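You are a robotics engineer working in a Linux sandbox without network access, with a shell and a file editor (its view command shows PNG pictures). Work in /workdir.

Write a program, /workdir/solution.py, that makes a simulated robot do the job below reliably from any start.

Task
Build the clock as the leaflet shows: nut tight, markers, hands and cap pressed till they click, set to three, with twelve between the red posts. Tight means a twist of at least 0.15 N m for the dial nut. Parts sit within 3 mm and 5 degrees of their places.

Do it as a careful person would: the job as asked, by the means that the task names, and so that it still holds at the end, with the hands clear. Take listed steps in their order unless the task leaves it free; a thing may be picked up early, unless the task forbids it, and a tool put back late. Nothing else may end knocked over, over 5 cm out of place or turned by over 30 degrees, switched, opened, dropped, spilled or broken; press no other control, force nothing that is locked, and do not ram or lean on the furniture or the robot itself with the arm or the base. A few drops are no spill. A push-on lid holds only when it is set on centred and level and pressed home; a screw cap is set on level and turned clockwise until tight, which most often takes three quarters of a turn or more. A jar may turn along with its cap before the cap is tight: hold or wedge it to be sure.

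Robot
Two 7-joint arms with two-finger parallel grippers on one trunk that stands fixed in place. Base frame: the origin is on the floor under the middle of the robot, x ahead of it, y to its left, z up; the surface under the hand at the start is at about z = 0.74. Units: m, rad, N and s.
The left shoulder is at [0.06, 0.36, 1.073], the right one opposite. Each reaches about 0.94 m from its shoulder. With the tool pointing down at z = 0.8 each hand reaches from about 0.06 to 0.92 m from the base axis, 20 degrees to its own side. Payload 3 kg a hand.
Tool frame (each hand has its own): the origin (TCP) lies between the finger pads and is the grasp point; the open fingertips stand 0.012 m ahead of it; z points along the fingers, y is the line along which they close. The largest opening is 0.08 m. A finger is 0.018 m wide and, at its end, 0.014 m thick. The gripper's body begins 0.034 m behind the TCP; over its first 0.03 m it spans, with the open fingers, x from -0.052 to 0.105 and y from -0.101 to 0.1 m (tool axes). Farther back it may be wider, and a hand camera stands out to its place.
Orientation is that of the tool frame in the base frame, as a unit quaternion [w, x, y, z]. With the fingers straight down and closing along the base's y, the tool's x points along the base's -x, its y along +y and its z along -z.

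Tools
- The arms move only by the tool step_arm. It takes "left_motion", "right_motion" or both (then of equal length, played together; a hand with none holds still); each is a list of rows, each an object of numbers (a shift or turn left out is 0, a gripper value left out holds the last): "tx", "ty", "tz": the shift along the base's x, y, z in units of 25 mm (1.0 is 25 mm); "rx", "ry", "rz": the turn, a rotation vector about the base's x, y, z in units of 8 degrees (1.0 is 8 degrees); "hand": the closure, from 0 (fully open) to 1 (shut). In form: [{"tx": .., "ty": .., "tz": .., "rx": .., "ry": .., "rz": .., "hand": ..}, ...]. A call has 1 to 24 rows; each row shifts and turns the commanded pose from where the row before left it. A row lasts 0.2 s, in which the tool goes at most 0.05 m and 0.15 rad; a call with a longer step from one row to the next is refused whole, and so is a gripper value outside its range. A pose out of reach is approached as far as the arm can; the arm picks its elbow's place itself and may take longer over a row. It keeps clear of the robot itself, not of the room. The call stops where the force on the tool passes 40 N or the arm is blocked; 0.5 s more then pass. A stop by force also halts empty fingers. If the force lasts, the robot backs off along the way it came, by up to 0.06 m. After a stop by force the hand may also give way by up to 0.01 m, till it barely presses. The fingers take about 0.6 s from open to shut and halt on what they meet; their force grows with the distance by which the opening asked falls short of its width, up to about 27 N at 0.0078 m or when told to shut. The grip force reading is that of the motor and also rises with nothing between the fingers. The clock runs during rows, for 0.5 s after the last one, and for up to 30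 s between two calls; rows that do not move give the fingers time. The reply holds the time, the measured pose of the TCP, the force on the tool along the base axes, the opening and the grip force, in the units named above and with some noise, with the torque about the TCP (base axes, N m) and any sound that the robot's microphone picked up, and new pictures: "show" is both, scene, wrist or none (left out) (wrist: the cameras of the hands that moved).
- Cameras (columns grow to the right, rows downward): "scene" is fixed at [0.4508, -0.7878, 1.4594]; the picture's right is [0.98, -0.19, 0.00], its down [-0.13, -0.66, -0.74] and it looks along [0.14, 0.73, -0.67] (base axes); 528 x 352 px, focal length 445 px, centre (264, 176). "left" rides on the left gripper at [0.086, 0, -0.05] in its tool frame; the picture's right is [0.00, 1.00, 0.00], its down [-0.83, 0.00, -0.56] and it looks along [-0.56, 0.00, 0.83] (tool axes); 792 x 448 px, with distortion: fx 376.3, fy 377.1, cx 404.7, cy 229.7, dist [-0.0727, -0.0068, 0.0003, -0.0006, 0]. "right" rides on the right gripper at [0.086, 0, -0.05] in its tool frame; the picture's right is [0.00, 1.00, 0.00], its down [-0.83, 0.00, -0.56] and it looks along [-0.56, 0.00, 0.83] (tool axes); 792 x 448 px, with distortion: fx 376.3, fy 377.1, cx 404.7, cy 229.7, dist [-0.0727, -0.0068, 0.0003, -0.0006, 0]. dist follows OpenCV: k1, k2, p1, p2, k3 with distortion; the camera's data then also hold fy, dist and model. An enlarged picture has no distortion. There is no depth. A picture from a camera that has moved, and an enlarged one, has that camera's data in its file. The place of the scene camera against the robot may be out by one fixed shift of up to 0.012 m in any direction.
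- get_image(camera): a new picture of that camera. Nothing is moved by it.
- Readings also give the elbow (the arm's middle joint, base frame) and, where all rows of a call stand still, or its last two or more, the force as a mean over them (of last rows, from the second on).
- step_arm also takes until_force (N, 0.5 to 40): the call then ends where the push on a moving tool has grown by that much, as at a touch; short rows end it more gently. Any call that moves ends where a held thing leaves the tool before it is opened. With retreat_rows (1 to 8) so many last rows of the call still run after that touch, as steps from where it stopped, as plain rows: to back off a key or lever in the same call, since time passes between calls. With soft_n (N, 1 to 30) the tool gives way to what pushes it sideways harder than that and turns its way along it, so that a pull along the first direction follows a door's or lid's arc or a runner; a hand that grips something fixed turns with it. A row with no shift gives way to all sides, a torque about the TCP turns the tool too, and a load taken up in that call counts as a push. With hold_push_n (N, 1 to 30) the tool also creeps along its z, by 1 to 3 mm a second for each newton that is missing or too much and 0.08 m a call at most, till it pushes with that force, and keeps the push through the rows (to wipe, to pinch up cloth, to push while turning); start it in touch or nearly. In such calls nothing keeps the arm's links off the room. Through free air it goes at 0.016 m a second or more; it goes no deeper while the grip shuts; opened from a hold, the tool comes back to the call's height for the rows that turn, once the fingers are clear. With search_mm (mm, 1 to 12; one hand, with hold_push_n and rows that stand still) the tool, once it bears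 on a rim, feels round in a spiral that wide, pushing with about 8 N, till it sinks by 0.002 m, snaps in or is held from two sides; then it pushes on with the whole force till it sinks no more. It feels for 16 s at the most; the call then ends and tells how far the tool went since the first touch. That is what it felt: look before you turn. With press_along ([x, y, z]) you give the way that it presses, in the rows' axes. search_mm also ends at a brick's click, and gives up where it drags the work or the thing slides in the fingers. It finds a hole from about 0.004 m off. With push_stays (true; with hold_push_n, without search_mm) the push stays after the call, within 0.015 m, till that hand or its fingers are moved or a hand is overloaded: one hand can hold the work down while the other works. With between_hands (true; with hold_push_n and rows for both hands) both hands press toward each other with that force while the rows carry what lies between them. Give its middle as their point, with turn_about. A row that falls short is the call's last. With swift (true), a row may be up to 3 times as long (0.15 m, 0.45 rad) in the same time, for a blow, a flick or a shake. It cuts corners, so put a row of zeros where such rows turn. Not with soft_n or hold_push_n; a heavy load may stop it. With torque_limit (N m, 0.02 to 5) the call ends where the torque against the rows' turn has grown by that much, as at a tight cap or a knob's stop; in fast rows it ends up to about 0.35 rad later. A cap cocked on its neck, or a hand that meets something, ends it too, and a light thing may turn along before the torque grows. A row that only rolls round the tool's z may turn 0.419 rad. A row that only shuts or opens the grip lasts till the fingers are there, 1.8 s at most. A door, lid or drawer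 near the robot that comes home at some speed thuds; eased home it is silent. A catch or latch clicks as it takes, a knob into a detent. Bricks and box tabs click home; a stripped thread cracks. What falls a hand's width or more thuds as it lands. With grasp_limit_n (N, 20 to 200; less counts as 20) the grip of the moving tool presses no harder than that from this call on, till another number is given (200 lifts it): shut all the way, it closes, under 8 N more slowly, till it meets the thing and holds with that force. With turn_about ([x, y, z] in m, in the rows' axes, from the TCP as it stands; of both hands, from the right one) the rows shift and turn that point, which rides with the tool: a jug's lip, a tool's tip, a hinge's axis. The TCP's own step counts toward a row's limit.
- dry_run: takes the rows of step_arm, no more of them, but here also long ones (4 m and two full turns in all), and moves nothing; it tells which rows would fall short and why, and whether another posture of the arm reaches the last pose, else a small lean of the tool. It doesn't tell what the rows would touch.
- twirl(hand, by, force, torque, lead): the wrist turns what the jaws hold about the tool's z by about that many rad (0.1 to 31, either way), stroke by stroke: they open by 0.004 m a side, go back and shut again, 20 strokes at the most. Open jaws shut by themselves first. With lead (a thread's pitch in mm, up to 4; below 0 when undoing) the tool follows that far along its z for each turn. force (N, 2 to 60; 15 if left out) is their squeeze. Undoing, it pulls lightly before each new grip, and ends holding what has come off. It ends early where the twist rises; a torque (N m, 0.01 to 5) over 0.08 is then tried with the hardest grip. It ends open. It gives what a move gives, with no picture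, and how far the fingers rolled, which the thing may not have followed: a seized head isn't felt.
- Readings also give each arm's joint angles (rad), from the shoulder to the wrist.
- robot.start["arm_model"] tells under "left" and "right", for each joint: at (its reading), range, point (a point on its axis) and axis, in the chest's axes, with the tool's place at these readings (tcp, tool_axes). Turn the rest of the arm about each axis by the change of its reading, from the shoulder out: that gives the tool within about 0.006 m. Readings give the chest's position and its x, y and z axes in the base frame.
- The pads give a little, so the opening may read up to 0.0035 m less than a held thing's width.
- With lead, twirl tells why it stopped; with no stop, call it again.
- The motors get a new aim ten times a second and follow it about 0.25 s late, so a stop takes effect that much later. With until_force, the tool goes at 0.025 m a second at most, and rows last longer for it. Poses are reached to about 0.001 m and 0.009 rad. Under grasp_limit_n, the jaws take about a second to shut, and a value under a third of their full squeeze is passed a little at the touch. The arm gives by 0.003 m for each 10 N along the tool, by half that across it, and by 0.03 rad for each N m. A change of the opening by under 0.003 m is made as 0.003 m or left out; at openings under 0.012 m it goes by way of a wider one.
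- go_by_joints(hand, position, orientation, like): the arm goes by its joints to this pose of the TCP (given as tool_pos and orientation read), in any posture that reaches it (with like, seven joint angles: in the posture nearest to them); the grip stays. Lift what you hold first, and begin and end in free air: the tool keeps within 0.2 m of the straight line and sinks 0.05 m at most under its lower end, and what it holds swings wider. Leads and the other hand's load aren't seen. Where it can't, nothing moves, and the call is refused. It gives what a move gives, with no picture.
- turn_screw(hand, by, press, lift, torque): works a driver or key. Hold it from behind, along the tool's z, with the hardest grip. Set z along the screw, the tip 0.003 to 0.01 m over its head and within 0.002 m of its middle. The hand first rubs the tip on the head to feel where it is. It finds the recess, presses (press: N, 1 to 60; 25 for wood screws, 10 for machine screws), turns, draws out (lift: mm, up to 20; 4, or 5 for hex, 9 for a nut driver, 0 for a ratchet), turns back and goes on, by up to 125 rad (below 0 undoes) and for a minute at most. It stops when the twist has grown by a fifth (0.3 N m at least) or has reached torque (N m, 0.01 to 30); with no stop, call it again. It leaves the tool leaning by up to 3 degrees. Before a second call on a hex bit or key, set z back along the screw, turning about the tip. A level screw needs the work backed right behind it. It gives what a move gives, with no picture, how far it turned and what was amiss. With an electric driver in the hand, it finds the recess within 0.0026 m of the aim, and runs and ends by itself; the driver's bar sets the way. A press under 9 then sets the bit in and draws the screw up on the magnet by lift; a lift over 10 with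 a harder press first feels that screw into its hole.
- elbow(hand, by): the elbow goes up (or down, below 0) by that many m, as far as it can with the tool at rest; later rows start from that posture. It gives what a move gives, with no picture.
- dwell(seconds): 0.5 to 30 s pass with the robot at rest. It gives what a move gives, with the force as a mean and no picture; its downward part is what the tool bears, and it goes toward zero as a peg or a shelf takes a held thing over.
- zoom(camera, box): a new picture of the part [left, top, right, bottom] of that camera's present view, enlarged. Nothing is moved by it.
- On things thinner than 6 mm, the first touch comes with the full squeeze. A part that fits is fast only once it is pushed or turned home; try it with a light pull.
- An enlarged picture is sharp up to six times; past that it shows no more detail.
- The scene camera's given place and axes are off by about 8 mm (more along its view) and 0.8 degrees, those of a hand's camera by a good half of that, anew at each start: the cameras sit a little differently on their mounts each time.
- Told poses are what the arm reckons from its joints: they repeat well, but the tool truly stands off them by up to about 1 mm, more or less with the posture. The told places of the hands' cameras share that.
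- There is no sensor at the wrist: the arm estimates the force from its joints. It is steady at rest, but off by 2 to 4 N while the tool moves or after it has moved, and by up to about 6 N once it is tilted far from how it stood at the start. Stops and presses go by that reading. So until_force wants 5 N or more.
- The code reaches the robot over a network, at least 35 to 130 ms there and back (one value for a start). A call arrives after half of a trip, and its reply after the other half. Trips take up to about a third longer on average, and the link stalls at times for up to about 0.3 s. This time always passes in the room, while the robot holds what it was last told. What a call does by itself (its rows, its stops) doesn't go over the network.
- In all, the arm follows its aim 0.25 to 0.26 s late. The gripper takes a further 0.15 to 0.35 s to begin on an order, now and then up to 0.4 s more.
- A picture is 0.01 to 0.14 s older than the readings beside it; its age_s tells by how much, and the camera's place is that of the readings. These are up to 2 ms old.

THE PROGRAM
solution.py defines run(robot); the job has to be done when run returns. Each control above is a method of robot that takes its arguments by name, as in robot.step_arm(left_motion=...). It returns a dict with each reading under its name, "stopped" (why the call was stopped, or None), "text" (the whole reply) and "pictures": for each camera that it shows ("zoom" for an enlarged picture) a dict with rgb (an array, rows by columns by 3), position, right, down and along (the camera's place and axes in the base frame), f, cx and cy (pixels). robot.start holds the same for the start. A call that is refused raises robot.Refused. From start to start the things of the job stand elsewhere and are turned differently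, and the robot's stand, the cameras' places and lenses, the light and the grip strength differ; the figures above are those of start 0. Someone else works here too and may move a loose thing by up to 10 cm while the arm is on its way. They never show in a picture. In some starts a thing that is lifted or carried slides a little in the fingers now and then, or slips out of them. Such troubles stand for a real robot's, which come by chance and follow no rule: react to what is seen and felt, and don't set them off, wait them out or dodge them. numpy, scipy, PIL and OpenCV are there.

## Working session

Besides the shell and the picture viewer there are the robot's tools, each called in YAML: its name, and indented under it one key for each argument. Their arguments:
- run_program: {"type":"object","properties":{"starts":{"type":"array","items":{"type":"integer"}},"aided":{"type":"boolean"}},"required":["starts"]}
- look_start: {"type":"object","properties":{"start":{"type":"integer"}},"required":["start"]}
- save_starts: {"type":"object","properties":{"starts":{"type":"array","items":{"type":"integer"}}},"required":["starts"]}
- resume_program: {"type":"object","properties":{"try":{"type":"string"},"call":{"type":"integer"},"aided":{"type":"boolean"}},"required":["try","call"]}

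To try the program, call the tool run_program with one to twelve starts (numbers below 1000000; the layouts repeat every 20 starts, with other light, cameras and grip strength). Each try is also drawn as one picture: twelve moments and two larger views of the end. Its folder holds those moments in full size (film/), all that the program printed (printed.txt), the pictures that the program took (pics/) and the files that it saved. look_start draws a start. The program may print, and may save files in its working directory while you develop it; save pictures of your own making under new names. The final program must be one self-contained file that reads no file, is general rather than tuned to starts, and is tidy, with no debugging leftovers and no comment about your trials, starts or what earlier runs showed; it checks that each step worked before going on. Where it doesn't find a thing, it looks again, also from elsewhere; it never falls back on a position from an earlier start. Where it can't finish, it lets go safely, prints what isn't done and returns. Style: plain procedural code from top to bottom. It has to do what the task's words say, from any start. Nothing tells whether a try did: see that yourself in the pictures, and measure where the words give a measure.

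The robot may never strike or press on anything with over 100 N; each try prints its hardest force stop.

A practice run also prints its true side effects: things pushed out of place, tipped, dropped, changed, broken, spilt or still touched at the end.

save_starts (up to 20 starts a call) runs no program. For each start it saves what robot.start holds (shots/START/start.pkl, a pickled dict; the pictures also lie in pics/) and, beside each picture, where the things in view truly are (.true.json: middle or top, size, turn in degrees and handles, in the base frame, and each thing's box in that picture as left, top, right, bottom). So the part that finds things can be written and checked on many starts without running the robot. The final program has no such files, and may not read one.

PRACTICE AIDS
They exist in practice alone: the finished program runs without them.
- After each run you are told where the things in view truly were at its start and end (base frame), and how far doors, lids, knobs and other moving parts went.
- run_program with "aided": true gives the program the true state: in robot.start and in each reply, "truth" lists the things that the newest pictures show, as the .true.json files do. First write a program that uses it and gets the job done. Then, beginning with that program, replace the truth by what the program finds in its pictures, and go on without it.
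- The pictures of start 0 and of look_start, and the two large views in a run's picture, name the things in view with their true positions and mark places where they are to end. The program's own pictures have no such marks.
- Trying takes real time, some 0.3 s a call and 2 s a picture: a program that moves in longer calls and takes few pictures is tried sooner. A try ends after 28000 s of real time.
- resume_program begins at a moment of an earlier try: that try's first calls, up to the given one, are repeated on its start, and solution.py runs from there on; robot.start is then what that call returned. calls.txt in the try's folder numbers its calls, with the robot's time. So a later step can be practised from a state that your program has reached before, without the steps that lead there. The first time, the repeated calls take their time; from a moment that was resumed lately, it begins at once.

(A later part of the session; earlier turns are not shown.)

```bash
cd /workdir; cat dev/p6_parts.py
```

```text
# ---------------------------------------------------------------- finding and picking up the round parts

def part_size(part):
    return part.blade[-1][0] if len(part.blade) else part.radius


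def part_doubts(part, level, height):
    return doubts(level, height, 3 * DEG if len(part.blade) else 0.0)


def part_corners(part, pose, margin=0.0):
    """Points round a part's body and round the end of its pin."""
    rings = [ring(part.radius + margin, z, 12) for z in (margin, -part.height - margin)]
    return place(pose, np.vstack(rings + [ring(part.pin_radius, -part.height - part.pin, 12)])[:, :3])


def hide_part(view, part, pose, margin=MM):
    hide(view, part_corners(part, pose, margin))
    if len(part.blade):
        hide(view, place(pose, [(x, side * (y + margin), -part.height) for x, y in [(0, 4 * MM), *part.blade] for side in (-1, 1)]))


def over_clock(point, half=PANEL_HALF):
    return np.abs(place(inverse(W.panel), point)[:2]).max() < half


def look_poses(hand, spot, distance, pitch):
    """Tool poses from which a hand can look at a spot, within its reach and away from the trunk and the room's sides."""
    poses = [viewpoint(hand, spot, distance, yaw * DEG, pitch) for yaw in (0, -30, 30, -60, 60, -90, 90)]
    return [pose for pose in poses if spare_reach(hand, pose) > 5 * MM and spare_roll(hand, pose) > 8 * DEG
            and not cramped(hand, pose) and pose[0] > 0.33 and place(tool_frame(pose), HAND_POINTS)[:, 1].max() < 0.5]


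def examine(hand, name, spot):
    """Looks from two sides for a part that lies in any way near a spot. Returns its pose, or None."""
    part, views = PARTS[name], []
    inward = np.clip(bearing(W.cradle[:3, 3] - spot), -45 * DEG, 45 * DEG)
    pairs = [(abs(a[3] + b[3] - 2 * inward) + abs(b[3] - a[3] - 90 * DEG) + 9 * (looker != hand), looker, a, b)
             for looker in HANDS for a, b in permutations(look_poses(looker, spot, 0.2, 15 * DEG), 2) if b[3] - a[3] > 50 * DEG]
    if not pairs:
        return None
    _, hand, *poses = min(pairs, key=lambda pair: pair[0])
    for pose in poses:
        travel(hand, pose)
        views.append(close_view(hand, spot, part_size(part) + 22 * MM))
    pose, score = fit_stray(views, part, spot)
    tint = looks_like(views, name, pose)
    print("   stray", name, spot * 1000, middle_of(part, pose) * 1000, round(lean_of(pose) / DEG), round(bearing(-pose[:, 2]) / DEG), round(score, 2), tint)
    if score < 0.61 or not tint:
        return None
    W.examined = SimpleNamespace(pose=pose, views=views)
    for view in views:
        hide_part(view, part, pose, 1.5 * MM)
        view.edges = cv2.dilate(np.uint8(np.abs(edge_field(view.shade, view.clear)) > 0.3), np.ones((7, 7), np.uint8))
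    return pose


def is_examined(pose):
    return W.examined is not None and W.examined.pose is pose


def strays(name, view, near, within):
    """Yields the poses of parts that have fallen or been moved to within some distance of a point, likeliest first."""
    part, spots = PARTS[name], []
    on_panel = W.panel[2, 3] + part.height / 2
    for spot in find_patches(view, name, W.table + BOARD + part.height)[:40]:
        higher = on_level(view, project(view, spot), on_panel)
        spots.append(higher if W.panel_seated and over_clock(higher) else spot)
    for lifted in (0, part.pin) if W.panel_seated else ():
        poses = find_parts(view, name, on_panel + part.height / 2 + lifted)
        spots += [middle_of(part, pose) for pose in poses if over_clock(pose[:3, 3])]
    done = [(hole_point(hour), 11 * MM) for hour in W.filled]
    done += [(W.panel[:3, 3], 25 * MM)] * (name in ("large marker", "small marker", "minute hand"))
    found = [spot_stray(view, part, spot) for spot in spots if apart(spot, near) < within and is_in_front(spot)]
    for spot, score in sorted(found, key=lambda item: apart(item[0], near) / within / 4 - item[1])[:6 + len(done)]:
        if score > 0.55 and all(apart(spot, point) > reach for point, reach in done + W.dismissed):
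            W.dismissed.append((spot, 10 * MM))
            pose = examine(view.hand, name, spot)
            if pose is not None and all(apart(pose[:3, 3], point) > 4 * MM for point, _ in done):
                yield pose


def is_in_front(point):
    """Whether a point lies well in front of the leaflet, which stands behind the cradle, or to its side."""
    return point[0] < W.cradle[0, 3] + 135 * MM or point[1] > W.cradle[1, 3] + 0.2


def sightings(name, hand):
    """Yields rough poses of loose parts of this kind: near where one was lost or put, then as laid out, then anywhere."""
    spot, W.lost, W.dismissed, views, tried = W.lost, None, [], [], []
    if spot is not None:
        if W.taken is not None and apart(spot, W.taken[:3, 3]) < 15 * MM:
            yield W.taken
        for pose in look_poses(hand, np.r_[spot[:2], W.table + 30 * MM], 0.27, 22 * DEG)[::3]:
            travel(hand, pose)
            yield from strays(name, wide_view(hand), spot, 0.2)
    for view in look_around(hand):
        views.append(view)
        for pose in find_parts(view, name)[:3] if any(view is known for known in W.views) else ():
            if (is_in_front(pose[:3, 3]) or likeness([view], partial(round_outline, PARTS[name]), pose) > 0.7) and sum(
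                    apart(pose[:3, 3], point) < 5 * MM for point in tried) < 2:
                tried.append(pose[:3, 3])
                yield pose
                W.views.clear()
                break
    for view in views[::-1]:
        yield from strays(name, view, W.cradle[:3, 3] if spot is None else spot, 0.6)


def measure_part(hand, name, rough, yaw):
    """Comes down over a part that seems upright, looking at it from two heights. Returns its pose, or None."""
    part, pose, views = PARTS[name], rough, []
    outline = partial(round_outline, part)
    for height, span in ((max(W.table + CARRY - rough[2, 3], 80 * MM), 12 * MM), (FINGERTIP + 22 * MM, 6 * MM)):
        travel(hand, pose_at(pose[:3, 3] + height * UP, yaw))
        views.append(close_view(hand, place(pose, [(0, 0, 0), (part_size(part), 0, 0)]), part.radius + span + 4 * MM))
        pose = search(views[-1:], partial(round_outline, without_blade(part)), [pose], span, 0.5 * MM)[0]
        if len(part.blade):
            pose = aim_blade(views[-1:], part, pose, 25)[0]
        doubt = part_doubts(part, MM, 0) + doubts(ray=along_ray(views[-1], pose[:3, 3], 3 * MM))
        pose = fit(views[-1:], outline, pose, doubt)[0]
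        score = likeness(views[-1:], outline, pose)
        print("   part", name, pose[:3, 3] * 1000, round(score, 2), tint_fits(views[-1], name, pose))
        if score < 0.5:
            return None
    both = fit(views, outline, pose, part_doubts(part, 2 * MM, 3 * MM), 2 * MM)[0]
    z = (both[2, 3] + 2 * rough[2, 3]) / 3 if abs(both[2, 3] - rough[2, 3]) < 3 * MM else both[2, 3]
    pose[:3, 3] = on_level(views[-1], project(views[-1], pose[:3, 3]), z)
    detailed = partial(fallen_outline, part)
    if part.pin and evidence(views, detailed, flipped(part, both)) > 0.9 * evidence(views, detailed, both):
        closer = examine(hand, name, middle_of(part, pose))
        pose = pose if closer is None or is_upright(part, closer) else closer
    return pose if looks_like(views, name, pose) else None


def is_upright(part, pose):
    return lean_of(pose) < 9 * DEG or (part.bore and not len(part.blade) and lean_of(pose) > 171 * DEG)


def grip_pose(part, pose, yaw, pitch=0.0, aside=0.0):
    """The tool pose for gripping a part. A lying one is taken at the pads' edge, so that its foot stands out."""
    if is_upright(part, pose) and not pitch:
        return pose_at(middle_of(part, pose) + (part.height / 2 + FINGERTIP - part.grip) * UP + aside * heading(yaw), yaw)
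    goal = pose_at(np.zeros(3), yaw, pitch)
    axes, middle = tool_frame(goal)[:3, :3], middle_of(part, pose)
    x = -7 * MM * np.sign(pitch) if pitch else np.clip(aside - 5.5 * MM * (pose[:3, 2] @ axes[:, 0]), -5.5 * MM, 5.5 * MM)
    above = middle[2] - part_corners(part, pose)[:, 2].min() - min(MM, part.height / 8)
    depth = (min(above, 8 * MM) - (9 * MM - abs(x)) * abs(np.sin(pitch))) / np.cos(pitch)
    goal[:3] = middle - axes @ [x, 0, FINGERTIP - depth]
    return goal


def clutter(part, pose, goal):
    """The share of the spots in the fingers' way at which both of the last close looks showed an edge of another thing."""
    if not is_examined(pose) or over_clock(pose[:3, 3]):
        return 0.0
    across = part.radius + np.arange(0, 20) * MM
    spots = np.stack(np.meshgrid(np.arange(-9, 10) * MM, np.r_[across, -across], np.arange(1, 9) * MM), -1)
    return np.all([lookup(view.edges, project(view, place(tool_frame(goal), spots))) for view in W.examined.views], 0).mean()


def finger_room(part, pose, yaw):
    """How far the open fingers stay from the clock's side or, on top of it, from what is mounted there."""
    middle = middle_of(part, pose)
    fingers = [middle + side * (part.radius + 12 * MM) * heading(yaw + np.pi / 2) for side in (-1, 1)]
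    if not over_clock(middle):
        return min(np.abs(place(inverse(W.cradle), finger)[:2]).max() for finger in fingers) - POST[1] - 9 * MM
    things = [(hole_point(hour), PARTS[hole_kind(hour)].radius) for hour in W.filled] + [(W.panel[:3, 3], 11 * MM)]
    return min(apart(finger, point) - radius - 11 * MM for finger in fingers for point, radius in things)


def plan_grip(hand, name, pose, pointing=None):
    """The best yaw, pitch and sideways shift of the tool for gripping a part, or None if the hand cannot get at it."""
    part, position, options = PARTS[name], pose[:3, 3], []
    floor = part_corners(part, pose)[:, 2].min()
    blade, lying = bearing(pose[:, 0]), 9 * DEG < lean_of(pose) < 171 * DEG
    best_yaw = blade if len(part.blade) else bearing(-pose[:, 2]) if lying else 0.0
    ways = [(pitch * DEG, 0.0) for pitch in (0, 15, -15, 30, 40)] + [(0.0, -5 * MM), (0.0, 5 * MM)] * is_examined(pose)
    for yaw in yaw_choices(hand, position, best_yaw + np.arange(0, 360, 180 if len(part.blade) else 15) * DEG):
        cost = abs(yaw)
        if lying and not len(part.blade):
            cost += {0: 0, 180: 5, 90: 9, 270: 9}.get(round((yaw - best_yaw) / DEG) % 360, 16)
        if pointing is not None and not yaw_choices(hand, W.cradle[:3, 3], [yaw + pointing - blade]):
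            cost += 30
        for pitch, aside in ways:
            goal = grip_pose(part, pose, yaw, pitch, aside)
            short = max(0, 4 * MM - clearance(goal, floor)) + max(0, -finger_room(part, pose, yaw)) + cramped(hand, goal) / 5
            failures = sum(np.exp(-(apart(goal, tried) / (5 * MM)) ** 2 - (wrap(yaw - tried[3], np.pi) / (20 * DEG)) ** 2)
                           for tried in W.failed_grips)
            awkward = 13 * bool(pitch) + abs(pitch) + 4 * bool(aside) + 150 * np.sqrt(clutter(part, pose, goal))
            if spare_reach(hand, goal) > 5 * MM and not is_unsafe(hand, goal):
                options.append((cost + 5 * short / MM + 20 * failures + awkward, yaw, pitch, aside))
    return min(options)[1:] if options else None


def take_part(hand, name, pose, goal):
    """Comes down on a part with open jaws, grips it and lifts it."""
    part, soft, width = PARTS[name], name == "rubber washer", 0.0
    touched = touch_down(hand, goal[2], step=2 * MM)
    if touched and part.height > 5 * MM:
        lift(hand, 0.7 * MM)
    if pose_now(hand)[2] < goal[2] + max(part.grip / 2, 2.5 * MM):
        set_jaws(hand, 0, 20 if soft else 200)
        width = opening(hand)
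    narrowest = min(2 * part.radius, part.height + part.pin + 20 * MM * bool(part.bore)) - (7 if soft else 3.5) * MM
    if not narrowest < width < 2 * part.radius + 4 * MM:
        W.failed_grips.append(goal)
        W.lost = pose[:3, 3]
        raise Trouble(f"the {name} could not be gripped")
    hold(hand, name, pose)
    W.held.pose[1, 3] -= middle_of(part, W.held.pose)[1]
    W.held.gripped = W.held.pose.copy()
    print("   grip", W.held.pose[:3, 3] * 1000, round(goal[3] / DEG), touched)
    move(hand, raised(W.aim[hand], 10 * MM), 0.025)
    rise(hand)


def set_down():
    """Stands the held part on a free spot, as upright as the wrist can manage, to be taken anew. Washers and hands go back
    where they were laid out. The others go on the panel's near edge, where the hand has room to lean far over."""
    hand, name, held = W.held.hand, W.held.name, W.held.pose
    part, pitch = PARTS[name], np.arctan2(held[0, 2], -held[2, 2])
    if W.panel_seated and part.height > 5 * MM and not len(part.blade):
        panel = square(W.panel)
        spot = place(panel, [-81 * MM, SIDE[hand] * 52 * MM, 0])
        pitch = 90 * DEG if abs(pitch) > 100 * DEG and abs(wrap(pitch - 140 * DEG)) < 90 * DEG else pitch * (pitch > -45 * DEG)
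        yaw = bearing(panel[:, 0]) - SIDE[hand] * np.pi * (pitch > 20 * DEG)
    else:
        home = W.homes.get(name, upright(place(square(W.cradle), [-0.17, 0, part.height])))
        spot, pitch = place(home, -part.height * UP), np.clip(pitch, -20 * DEG, 40 * DEG)
        yaws = bearing(home[:, 0]) + np.array([0, np.pi]) if len(part.blade) else np.arange(0, 360, 30) * DEG
        yaw = max(yaw_choices(hand, spot, yaws), key=lambda yaw: min(clearance(pose_at(spot + 10 * MM * UP, yaw, pitch), 0), 4 * MM))
    goal = pose_at(np.zeros(3), yaw, pitch)
    pose = tool_frame(goal) @ held
    goal[:3] = spot - np.r_[middle_of(part, pose)[:2], part_corners(part, pose)[:, 2].min()]
    above = np.r_[goal[:2], W.table + CARRY]
    travel(hand, roomy(hand, pose_at(above, yaw)))
    move(hand, pose_at(above, yaw, pitch))
    if not touch_down(hand, goal[2] + 12 * MM, 9, 4 * MM):
        touch_down(hand, goal[2] - 5 * MM, step=1.5 * MM)
    print("   set down", round(pitch / DEG), (pose_now(hand) - goal)[:3] * 1000)
    let_go()
    rise(hand)
    move(hand, roomy(hand, pose_at(W.aim[hand][:3], yaw)))
    W.lost = spot


def try_to_take(name, hand, pose, pointing):
    """Takes a sighted part. If it lies badly or out of this hand's reach, it is set down in a better way instead.
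    Returns whether it was there."""
    part = PARTS[name]
    taker = hand if plan_grip(hand, name, pose, pointing) else other(hand)
    plan = plan_grip(taker, name, pose, pointing)
    if plan is None:
        return False
    yaw, pitch, aside = plan
    direct = is_upright(part, pose) and not pitch and not aside
    if not direct and not is_examined(pose):
        pose = examine(taker, name, middle_of(part, pose))
        return pose is not None and try_to_take(name, hand, pose, pointing)
    set_jaws(taker, 2 * part.radius + 10 * MM)
    if direct:
        rough = upright(middle_of(part, pose) + part.height / 2 * UP, bearing(pose[:, 0]))
        pose = measure_part(taker, name, rough, yaw)
        if pose is None or not is_upright(part, pose):
            return pose is not None and try_to_take(name, hand, pose, pointing)
        yaw += wrap(bearing(pose[:, 0]) - bearing(rough[:, 0]))
    if is_upright(part, pose) and not over_clock(pose[:3, 3], POST[1]):
        W.homes.setdefault(name, pose)
    goal = grip_pose(part, pose, yaw, pitch, aside)
    if direct:
        travel(taker, raised(goal, part.grip + 5 * MM))
    else:
        print("   plan", taker, round(yaw / DEG), round(pitch / DEG), aside * 1000, round(clutter(part, pose, goal), 3))
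        above = np.r_[goal[:2], W.table + CARRY]
        travel(taker, roomy(taker, pose_at(above, yaw)))
        move(taker, pose_at(above, yaw, pitch))
        touch_down(taker, goal[2] + 25 * MM, step=4 * MM)
    W.taken = pose if direct else None
    for view in W.views:
        hide_part(view, part, pose, 4 * MM)
    take_part(taker, name, pose, goal)
    if abs(W.held.pose[1, 2]) > 0.2 and not len(part.blade):
        W.held.pose = inverse(tool_now(taker)) @ frame(middle_of(part, tool_now(taker) @ W.held.pose) + part.height / 2 * UP)
    if taker != hand or not (direct or name in HOURS and is_upright(part, pose)):
        set_down()
    return True


def fetch(name, hand, pointing=None):
    """Gets a part of this kind upright into the hand, unless it is still there from an earlier attempt."""
    if W.held is not None and W.held.spoiled:
        set_down()
    for _ in range(5):
        if W.held is not None or not any(try_to_take(name, hand, pose, pointing) for pose in sightings(name, hand)):
            break
    if W.held is None:
        raise Trouble(f"the {name} was not found")


def held_outline(part, eye):
    """A part between the pads, which squash it if it is of rubber."""
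    edges, across = round_outline(part, eye), W.held.pose[1, :3]
    squash = (W.held.name == "rubber washer") * max(0.0, 1 - opening(W.held.hand) / (2 * part.radius))
    return edges @ np.kron(np.eye(2), np.eye(3) - squash * np.outer(across, across))


def fit_held(view, part, pose, across, along, tip=0.0):
    """Fits a part between the pads, given how far it may be off across and along the fingers and how far tipped."""
    if len(part.blade):
        aimed, score = aim_blade([view], part, pose, 45)
        pose = aimed if score > 0.3 else pose
    doubt = np.diag([across, 0.4 * MM, along, 0, tip, 3 * DEG * bool(len(part.blade))]) @ np.kron(np.eye(2), view.tool[:3, :3].T)
    return fit([view], partial(held_outline, part), pose, doubt, 1.5 * MM, 0.35)


def fit_slid(view, part, expected, tips):
    """Fits a part that has slid along the fingers and may have tipped by one of these angles."""
    axes = view.tool[:3, :3]
    poses = [frame(slide * axes[:, 2]) @ tipped(expected, tip * axes[:, 1], -part.height / 2 * UP)
             for tip in tips for slide in np.arange(-3 * MM, 9 * MM, 0.4 * MM)]
    pose = search([view], partial(held_outline, without_blade(part)), poses, 0.4 * MM, 0.4 * MM, [axes[:, 1], np.zeros(3)])[0]
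    return fit_held(view, part, pose, 0.5 * MM, 2 * MM, 5 * DEG * (len(tips) > 1))


def measure_held(view):
    """Measures again how the part sits in the jaws, and masks it in the picture."""
    name, expected = W.held.name, view.tool @ W.held.gripped
    part = PARTS[name]
    pose, seen = fit_held(view, part, expected, 2 * MM, 0.1 * MM)
    off = (pose - expected)[:3, 3] @ view.tool[:3, 0]
    pose[:3, 3] -= 0.4 * off * view.tool[:3, 0]
    print("   held", round(off * 1000, 2), (inverse(view.tool) @ pose)[:3, 3] * 1000, round(wrap(bearing(pose[:, 0]) - bearing(expected[:, 0])) / DEG, 1), round(seen, 2))
    seen *= abs(off) < 2 * MM
    for tips, margin in (([0.0], 0.1), (np.arange(-24, 25, 4) * DEG, 0.2)):
        if seen < (0.4 if part.dome else 0.6):
            slid, slid_seen = fit_slid(view, part, expected, tips)
            print("   SLID?", view.tool[:3, :3].T @ (middle_of(part, slid) - middle_of(part, expected)) * 1000, round(lean_of(slid) / DEG), round(slid_seen, 2))
            if slid_seen > max(seen + margin, 0.55):
                pose, seen, W.held.gripped = slid, slid_seen, inverse(view.tool) @ slid
    if seen < 0.35 or not tint_fits(view, name, pose):
        W.held.spoiled = True
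        raise Trouble(f"the {name} is not to be made out in the fingers")
    W.held.pose = inverse(view.tool) @ pose
    hide_part(view, part, pose)


def tool_with(position, yaw):
    """The tool pose at this yaw that has the held part upright, with the middle of its foot at a position."""
    pose = pose_at(np.zeros(3), yaw)
    axis = (tool_frame(pose) @ W.held.pose)[:3, 2]
    pose[4:] = np.cross(axis, UP)[:2] / np.sinc(np.arccos(np.clip(axis[2], -1, 1)) / np.pi)
    pose[:3] = position - place(tool_frame(pose) @ W.held.pose, [0, 0, -PARTS[W.held.name].height])
    return pose


def held_point():
    return place(tool_now(W.held.hand), W.held.pose[:3, 3])
```

```bash
cd /workdir; cat dev/p6b_mount.py; cat dev/ed.py
```

```text
# ---------------------------------------------------------------- keeping track of the clock, whose cradle is loose

def shaft_point(height):
    return place(W.movement, [0, 0, height])


def hole_point(hour):
    return place(W.panel, hole_places()[hour])


def seat_point(name):
    """Where the middle of a part's foot belongs."""
    return hole_point(W.hour) if PARTS[name].pin else shaft_point(SEATS[name])


def hand_for(point, preferred="left"):
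    if W.held is not None:
        return W.held.hand
    return preferred if spare_reach(preferred, pose_at(point + 14 * MM * UP)) > 15 * MM else other(preferred)


def follow_clock(pose, former):
    """Moves all that is known of the clock on the table as one of its parts was seen to have moved."""
    change = upright(np.r_[pose[:2, 3], 0], bearing(pose[:, 0])) @ inverse(upright(np.r_[former[:2, 3], 0], bearing(former[:, 0])))
    W.cradle, W.movement, W.panel = change @ W.cradle, change @ W.movement, change @ W.panel


def measure_dial(hand, point):
    """Measures the dial about a point, past what the hand may hold. Returns the picture."""
    view = close_view(hand, point, 85 * MM)
    if W.held is not None:
        hide_part(view, PARTS[W.held.name], view.tool @ W.held.pose, 3 * MM)
    pose = search([view], dial_outline, turned(W.panel, np.arange(-3, 4) * DEG), 8 * MM, 0.7 * MM)[0]
    pose, seen = fit([view], dial_outline, pose, doubts(2 * MM, MM, DEG))
    print("   dial", (pose - W.panel)[:3, 3] * 1000, round(seen, 2))
    if seen < 0.5:
        raise Trouble("the panel is not where it was")
    follow_clock(pose, W.panel)
    W.panel = pose
    return view


def measure_shaft(views, outline):
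    """Measures where the shaft stands. With the panel on, the dial has been measured first."""
    pose = search(views, outline, [W.movement], (1.6 if W.panel_seated else 5) * MM, 0.4 * MM)[0]
    pose, seen = fit(views, outline, pose, doubts(MM, 0.3 * MM), 0.6 * MM)
    print("   shaft", (pose - W.movement)[:3, 3] * 1000, round(seen, 2), round(likeness(views, outline, pose), 2))
    if seen > 0.45:
        follow_clock(pose, W.movement)
    elif not W.panel_seated:
        raise Trouble("the shaft is not where it was")


def part_at(hand, name):
    """Looks whether a part stands on its seat or a little above it. Returns the pose of its foot, or None."""
    part, highest = without_blade(PARTS[name]), (10 if name == "dial nut" else 5) * MM
    outline = partial(round_outline, part)
    for yaw in (0, -60 * DEG):
        travel(hand, pose_at(seat_point(name) + 62 * MM * UP, yaw))
        if W.panel_seated:
            measure_dial(hand, seat_point(name))
        view = close_view(hand, [seat_point(name), seat_point(name) + 30 * MM * UP], part.radius + 10 * MM)
        if SEATS.get(name, 1) < SEATS["hour hand"]:
            measure_shaft([view], partial(shaft_outline, above=SEATS[name] + part.height + highest - 3 * MM))
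        foot = seat_point(name)
        poses = [upright(foot + (part.height + up) * UP) for up in np.arange(-1.5 * MM, highest, 0.4 * MM)]
        pose = search([view], outline, poses, 1.2 * MM, 0.4 * MM, [heading(yaw + np.pi / 2), np.zeros(3)])[0]
        pose, seen = fit([view], outline, pose, doubts(0.3 * MM, MM), 0.7 * MM)
        print("   sits", (pose[:3, 3] - foot - part.height * UP) * 1000, round(seen, 2), round(likeness([view], outline, pose), 2))
        if seen > 0.45 and tint_fits(view, name, pose):
            return pose @ frame(-part.height * UP)
    return None


def already_there(hand, name):
    """Whether an earlier attempt has left the part in its place."""
    there = W.attempt > 0 and W.held is None and part_at(hand, name) is not None
    W.lost, W.clicked = (None, W.clicked) if there else (W.lost, False)
    return there


def view_dial(hand, yaws):
    """Measures the dial from high up, at the handiest of these yaws. Returns the picture."""
    poses = [viewpoint(hand, W.panel[:3, 3], 0.25, yaw, 15 * DEG) for yaw in yaw_choices(hand, W.panel[:3, 3], yaws)]
    travel(hand, max(poses, key=lambda pose: min(spare_reach(hand, pose), 10 * MM) - cramped(hand, pose)))
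    set_jaws(hand, FULL_OPENING)
    return measure_dial(hand, W.panel[:3, 3])


def pointing_to(hour):
    return bearing(W.cradle[:, 0]) - hour * np.pi / 6


def blade_error(view, name):
    """The angle by which one of the clock's hands, which may droop, has to turn to point to its hour."""
    part, pointing = PARTS[name], pointing_to(HOURS[name])
    outline = partial(blade_outline, part)
    levels = turned(upright(seat_point(name) + part.height * UP, pointing), np.arange(-60, 61) * DEG)
    poses = [tipped(pose, droop * DEG * pose[:3, 1], -part.height / 2 * UP) for pose in levels for droop in (0, 3, 6, 9)]
    pose = search([view], outline, poses, 0, 0.6 * MM)[0]
    pose, seen = fit([view], outline, pose, doubts(0.3 * MM, MM, 3 * DEG, 2 * DEG))
    print("   blade", round(wrap(bearing(pose[:, 0]) - pointing) / DEG, 1), "droop", round(-np.arcsin(pose[2, 0]) / DEG, 1), round(seen, 2), round(likeness([view], outline, pose), 2))
    if seen < 0.4:
        raise Trouble(f"the {name} is not to be seen on the shaft")
    return wrap(pointing - bearing(pose[:, 0]))


# ---------------------------------------------------------------- putting parts on the shaft

def blade_yaw(pointing):
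    """The tool's yaw over the clock at which the held hand points this way."""
    hand = W.held.hand
    yaw = pointing - bearing((TOOL_DOWN @ W.held.pose[:3, :3])[:, 0])
    choices = [wrap(yaw) + turns * 2 * np.pi for turns in (-1, 0, 1)]
    return max(choices, key=lambda choice: spare_roll(hand, pose_at(W.movement[:3, 3], choice)))


def over_shaft(pointing=None):
    """Brings the held part just over the shaft's tip, measuring both. Returns the tool pose that has it on its seat."""
    hand, name, views = W.held.hand, W.held.name, []
    part, yaw = PARTS[name], 0.0 if pointing is None else blade_yaw(pointing)
    aside = max((yaw - 50 * DEG, yaw + 50 * DEG), key=lambda look: spare_roll(hand, pose_at(W.movement[:3, 3], look)))
    for look in (aside, yaw):
        beside = 13 * MM * bool(len(part.blade)) * heading(look + np.pi / 2)
        (move if views else travel)(hand, tool_with(shaft_point(SHAFT[-1][1]) + 12 * MM * UP + beside, look))
        if W.panel_seated and not views:
            measure_dial(hand, W.panel[:3, 3])
        tip = place(tool_now(hand) @ W.held.pose, [part_size(part), 0, -part.height])
        views.append(close_view(hand, [shaft_point(SEATS[name] - 8 * MM), held_point(), tip], part.radius + 7 * MM))
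        measure_held(views[-1])
    measure_shaft(views, partial(stack_outline, name))
    yaw = 0.0 if pointing is None else blade_yaw(pointing)
    move(hand, tool_with(shaft_point(SHAFT[-1][1] + 2.5 * MM), yaw), 0.05)
    return tool_with(seat_point(name), yaw)


def slide_on(hand, goal, slack, caught=0.0):
    """Lowers the held part to within some slack of its seat, feeling for the opening if it bears on a rim.
    Otherwise it is lifted off again, unless it is low enough to have been caught."""
    def within(height):
        print("   down", (pose_now(hand) - goal)[:3] * 1000)
        return W.clicked or pose_now(hand)[2] < goal[2] + height

    touch_down(hand, goal[2] - 2.5 * MM, step=1.5 * MM)
    if within(slack):
        return
    push(hand, 8, search_mm=2.5)
    if not within(min(slack, 4 * MM)):
        touch_down(hand, goal[2] - 2.5 * MM, step=1.5 * MM)
    if within(max(slack, caught)):
        return
    rise(hand)
    W.held.spoiled = W.attempt % 2 == 1
    raise Trouble(f"the {W.held.name} does not go on")


def press_with_fingers(hand, name, force):
    """Presses on a part's top with the fingertips, which stand to both sides of the shaft if it goes through."""
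    part = PARTS[name]
    pose = pose_at(seat_point(name) + (part.height + FINGERTIP) * UP)
    set_jaws(hand, 6 * MM if len(part.blade) else 3 * part.bore)
    travel(hand, raised(pose, 20 * MM))
    touch_down(hand, pose[2] - 3 * MM, step=1.2 * MM)
    push(hand, force)
    print("   top press", (pose_now(hand) - pose)[:3] * 1000, W.clicked)
    lift(hand, 30 * MM)


def fit_washer(name):
    hand = hand_for(shaft_point(SHAFT[-1][1]))
    if not already_there(hand, name):
        fetch(name, hand)
        slide_on(hand, over_shaft(), SHAFT[0][1] - SEATS[name] - 3 * MM)
        let_go()
    for _ in range(2):
        pose = part_at(hand, name)
        if pose is not None and pose[2, 3] < seat_point(name)[2] + 2.5 * MM:
            return
        press_with_fingers(hand, name, 6)
    W.lost = seat_point(name)
    raise Trouble(f"the {name} does not lie flat in its place")


def nut_is_tight(hand):
    """Whether a short further turn meets a twist well over the one asked for."""
    width = 2 * PARTS["dial nut"].radius
    if spare_roll(hand, W.aim[hand] - np.r_[0, 0, 0, 30 * DEG, 0, 0]) < 0:
        move(hand, W.aim[hand] + np.r_[0, 0, 0, 45 * DEG, 0, 0])
    gripped, start = grip(hand, width), W.aim[hand].copy()
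    stopped = play({hand: [start - np.r_[0, 0, 0, angle, 0, 0] for angle in np.arange(3, 16, 3) * DEG]}, torque_limit=NUT_TWIST)
    print("   twist", round((pose_now(hand) - start)[3] / DEG, 1), bool(stopped))
    return gripped and stopped is not None and "torque" in stopped


def twirl(hand, angle, lead):
    """Turns the nut clockwise stroke by stroke. Returns whether the twist has risen."""
    stopped = note(W.robot.twirl(hand=hand, by=angle, force=15, torque=NUT_TWIST, lead=lead / MM))["stopped"]
    follow_wrist(hand)
    return "twist" in (stopped or "")


def tighten_nut():
    """Starts the nut on its thread and runs it down, taking it afresh where it stands after every few turns."""
    hand, name = hand_for(shaft_point(SHAFT[-1][1])), "dial nut"
    part, tight = PARTS[name], False
    if not already_there(hand, name):
        fetch(name, hand)
        slide_on(hand, over_shaft(), 8.2 * MM, 13 * MM)
        W.held = None
        twirl(hand, 12, NUT_PITCH)
        lift(hand, 30 * MM)
    for _ in range(7):
        pose = part_at(hand, name)
        if pose is None:
            W.lost = seat_point(name)
            raise Trouble("the dial nut is not on the bush")
        left = max(pose[2, 3] - seat_point(name)[2], 0.0)
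        if tight and left < 2.5 * MM:
            return
        set_jaws(hand, 2 * part.radius + 10 * MM)
        move(hand, grip_pose(part, upright(seat_point(name) + (part.height + left / 2) * UP), W.aim[hand][3]), 0.05)
        tight = twirl(hand, 31, NUT_PITCH / 2) and nut_is_tight(hand)
        set_jaws(hand, 2 * part.radius + 10 * MM)
        lift(hand, 30 * MM)
    raise Trouble("the dial nut does not come tight")


def turn_hand(hand, name, angle):
    """Turns a hand by its hub while it is still loose on the shaft."""
    part, seat = PARTS[name], seat_point(name)
    yaws = yaw_choices(hand, seat, pointing_to(HOURS[name]) - angle + np.array([0, np.pi]))
    yaw = next((yaw for yaw in yaws if spare_roll(hand, pose_at(seat, yaw + angle)) > 3 * DEG), yaws[0])
    goal = grip_pose(part, upright(seat + (part.height + MM) * UP), yaw)
    set_jaws(hand, 2 * part.radius + 8 * MM)
    travel(hand, raised(goal, 30 * MM))
    touch_down(hand, goal[2], step=3 * MM)
    set_jaws(hand, 0)
    play(lines({hand: W.aim[hand] + np.r_[0, 0, 0, angle, 0, 0]}, 0.03), torque_limit=0.25)
    set_jaws(hand, 2 * part.radius + 8 * MM)
    lift(hand, 30 * MM)


def fit_hand(name, preferred):
    """A hand may turn in the jaws and is fast once it has clicked, so it is pressed home only when it is seen to point right.
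    The look goes along its blade, which droops while it is loose."""
    hand, hour = hand_for(shaft_point(SHAFT[-1][1]), preferred), HOURS[name]
    if not already_there(hand, name):
        fetch(name, hand, pointing_to(hour))
        slide_on(hand, over_shaft(pointing_to(hour)), 3 * MM)
        let_go()
    for _ in range(6):
        if W.clicked:
            return
        error = blade_error(view_dial(hand, pointing_to(hour) + np.array([0, np.pi])), name)
        if abs(error) > (1.5 + W.attempt / 2) * DEG:
            turn_hand(hand, name, error)
        else:
            press_with_fingers(hand, name, 30)
    if not W.clicked:
        raise Trouble(f"the {name} does not click home at {hour}")


def click_home(hand, name):
    """Presses the held part home, and then with the fingertips if it has not clicked."""
    if W.held is not None:
        push(hand, 20)
        print("   pushed", W.clicked)
        let_go()
    for force in (28, 30, 30):
        if W.clicked:
            return
        if part_at(hand, name) is None:
            W.lost = seat_point(name)
            raise Trouble(f"the {name} is not in its place")
        press_with_fingers(hand, name, force)
    if not W.clicked:
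        raise Trouble(f"the {name} does not click")


def fit_cap():
    hand, name = hand_for(shaft_point(SHAFT[-1][1])), "cap"
    if not already_there(hand, name):
        fetch(name, hand)
        slide_on(hand, over_shaft(), 2.2 * MM)
    click_home(hand, name)


# ---------------------------------------------------------------- the markers

def over_hole(hour):
    """Brings the held marker just over its hole, measuring both. Returns the tool pose that has it on its seat."""
    hand, part = W.held.hand, PARTS[W.held.name]
    travel(hand, tool_with(hole_point(hour) + 60 * MM * UP, 0.0))
    measure_dial(hand, hole_point(hour))
    move(hand, tool_with(hole_point(hour) + (part.pin + 10 * MM) * UP, 0.0))
    view = close_view(hand, [hole_point(hour), held_point()], 14 * MM)
    measure_held(view)
    outline = partial(hole_outline, hole_kind(hour))
    hole = search([view], outline, [upright(hole_point(hour))], 2 * MM, 0.3 * MM)[0]
    hole, seen = fit([view], outline, hole, doubts(MM, 0.3 * MM), 0.6 * MM)
    print("   hole", hour, (hole[:3, 3] - hole_point(hour)) * 1000, round(seen, 2))
    middle = (hole[:3, 3] + hole_point(hour)) / 2 if seen > 0.45 else hole_point(hour)
    move(hand, tool_with(middle + (part.pin + 2 * MM) * UP, 0.0), 0.03)
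    return tool_with(middle, 0.0)


def set_marker(name):
    """Sets a marker into one of the empty holes of its size, the farthest first: those may need the right hand."""
    if W.attempt == 0:
        empty = [hour for hour in range(12) if hole_kind(hour) == name and hour not in W.filled]
        W.hour = max(empty, key=lambda hour: apart(hole_point(hour), shoulder("left")))
    hand = hand_for(hole_point(W.hour))
    if not already_there(hand, name):
        fetch(name, hand)
        slide_on(hand, over_hole(W.hour), 2.3 * MM)
    click_home(hand, name)
    W.filled.add(W.hour)
def sub(path, old, new, count=1):
    path='/workdir/dev/'+path; s=open(path).read()
    assert old in s, (path, old[:60])
    open(path,'w').write(s.replace(old,new,count))
def between(path, a, b, new):
    path='/workdir/dev/'+path; s=open(path).read(); i=s.index(a); j=s.index(b,i+1) if b else len(s)
    open(path,'w').write(s[:i]+new+s[j:])
```

```bash
cd /workdir; grep -h "leant" runs/*/log.txt | cut -c1-500 | head -8; grep -l "leant" runs/*/log.txt; ls runs | tail -15; cat runs/054_start106/printed.txt | head; cat dev/p2_vision.py | head -120
```

```text
  #133 t190 step_arm 24  l [ 339.6  439.9 1020. ] F[ 1. -1. -2.] w0.0 the left forearm leant on something, up to 17 N stops so far: 1 stopped in row 22 (left hand): the arm was blocked (forearm on something outside); the commanded pose is now the measured one
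  #474 t646 step_arm 4  l [303.7 250.6 880.1] F[ 2.  1. -0.] w33.6 the left forearm leant on something, up to 49 N hardest press of base, trunk or arm so far: 31 N stops so far: 1 stopped in row 4 (left hand): the arm was blocked (forearm on something outside); the commanded pose is now the measured one
  #869 t1113 step_arm 5  l [294.3 236.6 879.3] F[ 1.  2. -0.] w33.6 the left forearm leant on something, up to 35 N hardest press of base, trunk or arm so far: 31 N stops so far: 2 stopped in row 5 (left hand): the arm was blocked (forearm on something outside); the commanded pose is now the measured one
  #47 t56 step_arm 1  l [315.3 175.5 951. ] F[-3.  1.  1.] w80.0 the left forearm leant on something, up to 103 N stops so far: 1 stopped in row 1 (left hand): the arm was blocked (forearm on something outside); the commanded pose is now the measured one
  #49 t58 step_arm 7  l [ 529.6  170.4 1019.8] F[-2.  1.  2.] w80.0 the left forearm leant on something, up to 9 N stops so far: 1
runs/011_start14/log.txt
runs/026_start32/log.txt
runs/047_start86/log.txt
049_start86
050_start86
051_start101
051_start103
051_start106
051_start108
051_start109
051_start110
051_start114
051_start116
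051_start117
051_start119
052_start110
053_start110
054_start106


# ---------------------------------------------------------------- outlines
# An outline is a function of the eye's place in a thing's frame. It gives rows of points on the
# thing's visible edges, each followed by the edge's direction.

def ring(radius, z, count=48, centre=(0, 0)):
    angles = (np.arange(count) + 0.5) * 2 * np.pi / count
    return np.c_[radius * heading(angles) + [centre[0], centre[1], z], heading(angles + np.pi / 2)]


def segment(a, b, count=8):
    a, b = np.array(a, float), np.array(b, float)
    return np.c_[np.linspace(a, b, count + 2)[1:-1], np.tile(unit(b - a), (count, 1))]


def carried(pose, edges):
    return np.c_[place(pose, edges[:, :3]), edges[:, 3:] @ pose[:3, :3].T]


def facing(edges, eye):
    """Which points of an anticlockwise level edge have their outer side toward the eye."""
    return (np.cross(edges[:, 3:], UP) * (eye - edges[:, :3])).sum(1) > 0


def flanks(radius, low, high, eye, count=6):
    """The two straight edges of an upright cylinder."""
    distance = np.hypot(eye[0], eye[1])
    if distance < 2 * radius or distance * (high - low) < 1.2 * MM * np.linalg.norm(eye):
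        return np.zeros((0, 6))
    feet = radius * heading(bearing(eye) + np.array([-1, 1]) * np.arccos(radius / distance))
    return np.vstack([segment(foot + low * UP, foot + high * UP, count) for foot in feet])


def rounded_rim(part, eye):
    """Where a part's bevelled or domed top stands against the background."""
    curve = (part.radius ** 2 + part.dome ** 2) / (2 * part.dome) if part.dome else part.bevel
    least = np.arccos(part.radius / curve) if part.dome else 0.0
    edges = ring(1, 0)
    slopes = np.arctan(-(edges[:, :3] @ eye) / (eye[2] + 1e-9))
    normals = np.maximum(slopes, least)[:, None]
    edges[:, :3] *= part.radius + curve * (np.cos(normals) - np.cos(least))
    edges[:, 2:3] = part.dome + curve * (np.sin(normals) - 1)
    return edges[slopes > 0]


def round_outline(part, eye):
    """A disc, ring, marker, cap or hub with the middle of its top at the origin, seen from any side."""
    above, below = eye[2] > 0, eye[2] < -part.height
    foot = ring(part.radius, -part.height)
    edges = [foot[facing(foot, eye) != below]]
    if part.bore and above:
        edges += [ring(part.bore, 0, 32), ring(part.radius - part.bevel, 0)]
    else:
        edges += [flanks(part.radius, -part.height, -part.bevel, eye), rounded_rim(part, eye)]
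    if part.bore and below:
        edges += [ring(part.bore, -part.height, 32)]
    if part.pin:
        end = -part.height - part.pin
        tip = ring(part.pin_radius - MM, end, 12)
        pin = np.vstack([flanks(part.pin_radius, end + MM, -part.height, eye, 4), tip[facing(tip, eye) != (eye[2] < end)]])
        crossings = pin[:, :3] + (eye - pin[:, :3]) * ((part.height + pin[:, 2]) / (pin[:, 2] - eye[2]))[:, None]
        edges.append(pin[below | (np.hypot(*crossings[:, :2].T) > part.radius + 0.5 * MM)])
    if len(part.blade):
        edges.append(blade_outline(part, eye))
    return np.vstack(edges)


def fallen_outline(part, eye):
    """A part without its blade, with the inner edges that tell its top from its foot."""
    edges = [round_outline(without_blade(part), eye)]
    if part.bore:
        return edges[0]
    if eye[2] < -part.height:
        foot = ring(part.radius, -part.height)
        edges += [foot[facing(foot, eye)]] + [ring(SHAFT[-1][0], -part.height, 16)] * bool(part.dome)
    elif eye[2] > 0:
        top = ring(part.radius - part.bevel / 2, -part.bevel / 2)
        edges.append(top[facing(top, eye)])
    if part.pin and eye[2] < -part.height - part.pin:
        base, tip = ring(part.pin_radius, -part.height, 24), ring(part.pin_radius - MM, -part.height - part.pin, 12)
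        edges += [base[facing(base, eye)], tip[facing(tip, eye)]]
    return np.vstack(edges)


def blade_outline(part, eye):
    z = 0.8 * MM - part.height
    return np.vstack([segment((a[0], side * a[1], z), (b[0], side * b[1], z), 12)
                      for a, b in zip(part.blade, part.blade[1:]) for side in (-1, 1)])


def without_blade(part):
    return SimpleNamespace(**{**vars(part), "blade": ()})


def box_silhouette(half, low, high, eye, count, rounding=0.0):
    """The level edges of a square box that stand against the background."""
    edges = []
    for angle in np.arange(4) * np.pi / 2:
        slant = np.arctan2(eye @ heading(angle) - half, eye[2] - high)
        x = half - rounding * (1 - np.cos(slant))
        z = (low + rounding if slant > 0 else high - rounding) - rounding * np.sin(slant)
        edges.append(carried(upright((0, 0, 0), angle), segment((x, -0.9 * half, z), (x, 0.9 * half, z), count)))
    return np.vstack(edges)


def shaft_outline(eye, above=0.0):
    """The movement's bush, tube and spindle above a height, with the origin in the middle of the case's foot."""
    edges, low = [], max(above, CASE_HEIGHT)
    for radius, high in SHAFT:
        if high > low + 2 * MM:
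            rim = ring(radius, high, 16)
            edges += [flanks(radius, low + 0.5 * MM, high - MM, eye, 10)]
            edges += [rim[facing(rim, eye) != (high == SHAFT[-1][1])]]
            low = high
    return np.vstack(edges)


def stack_outline(name, eye):
    """The shaft above a part's seat, and the nut or hub just under that seat."""
```

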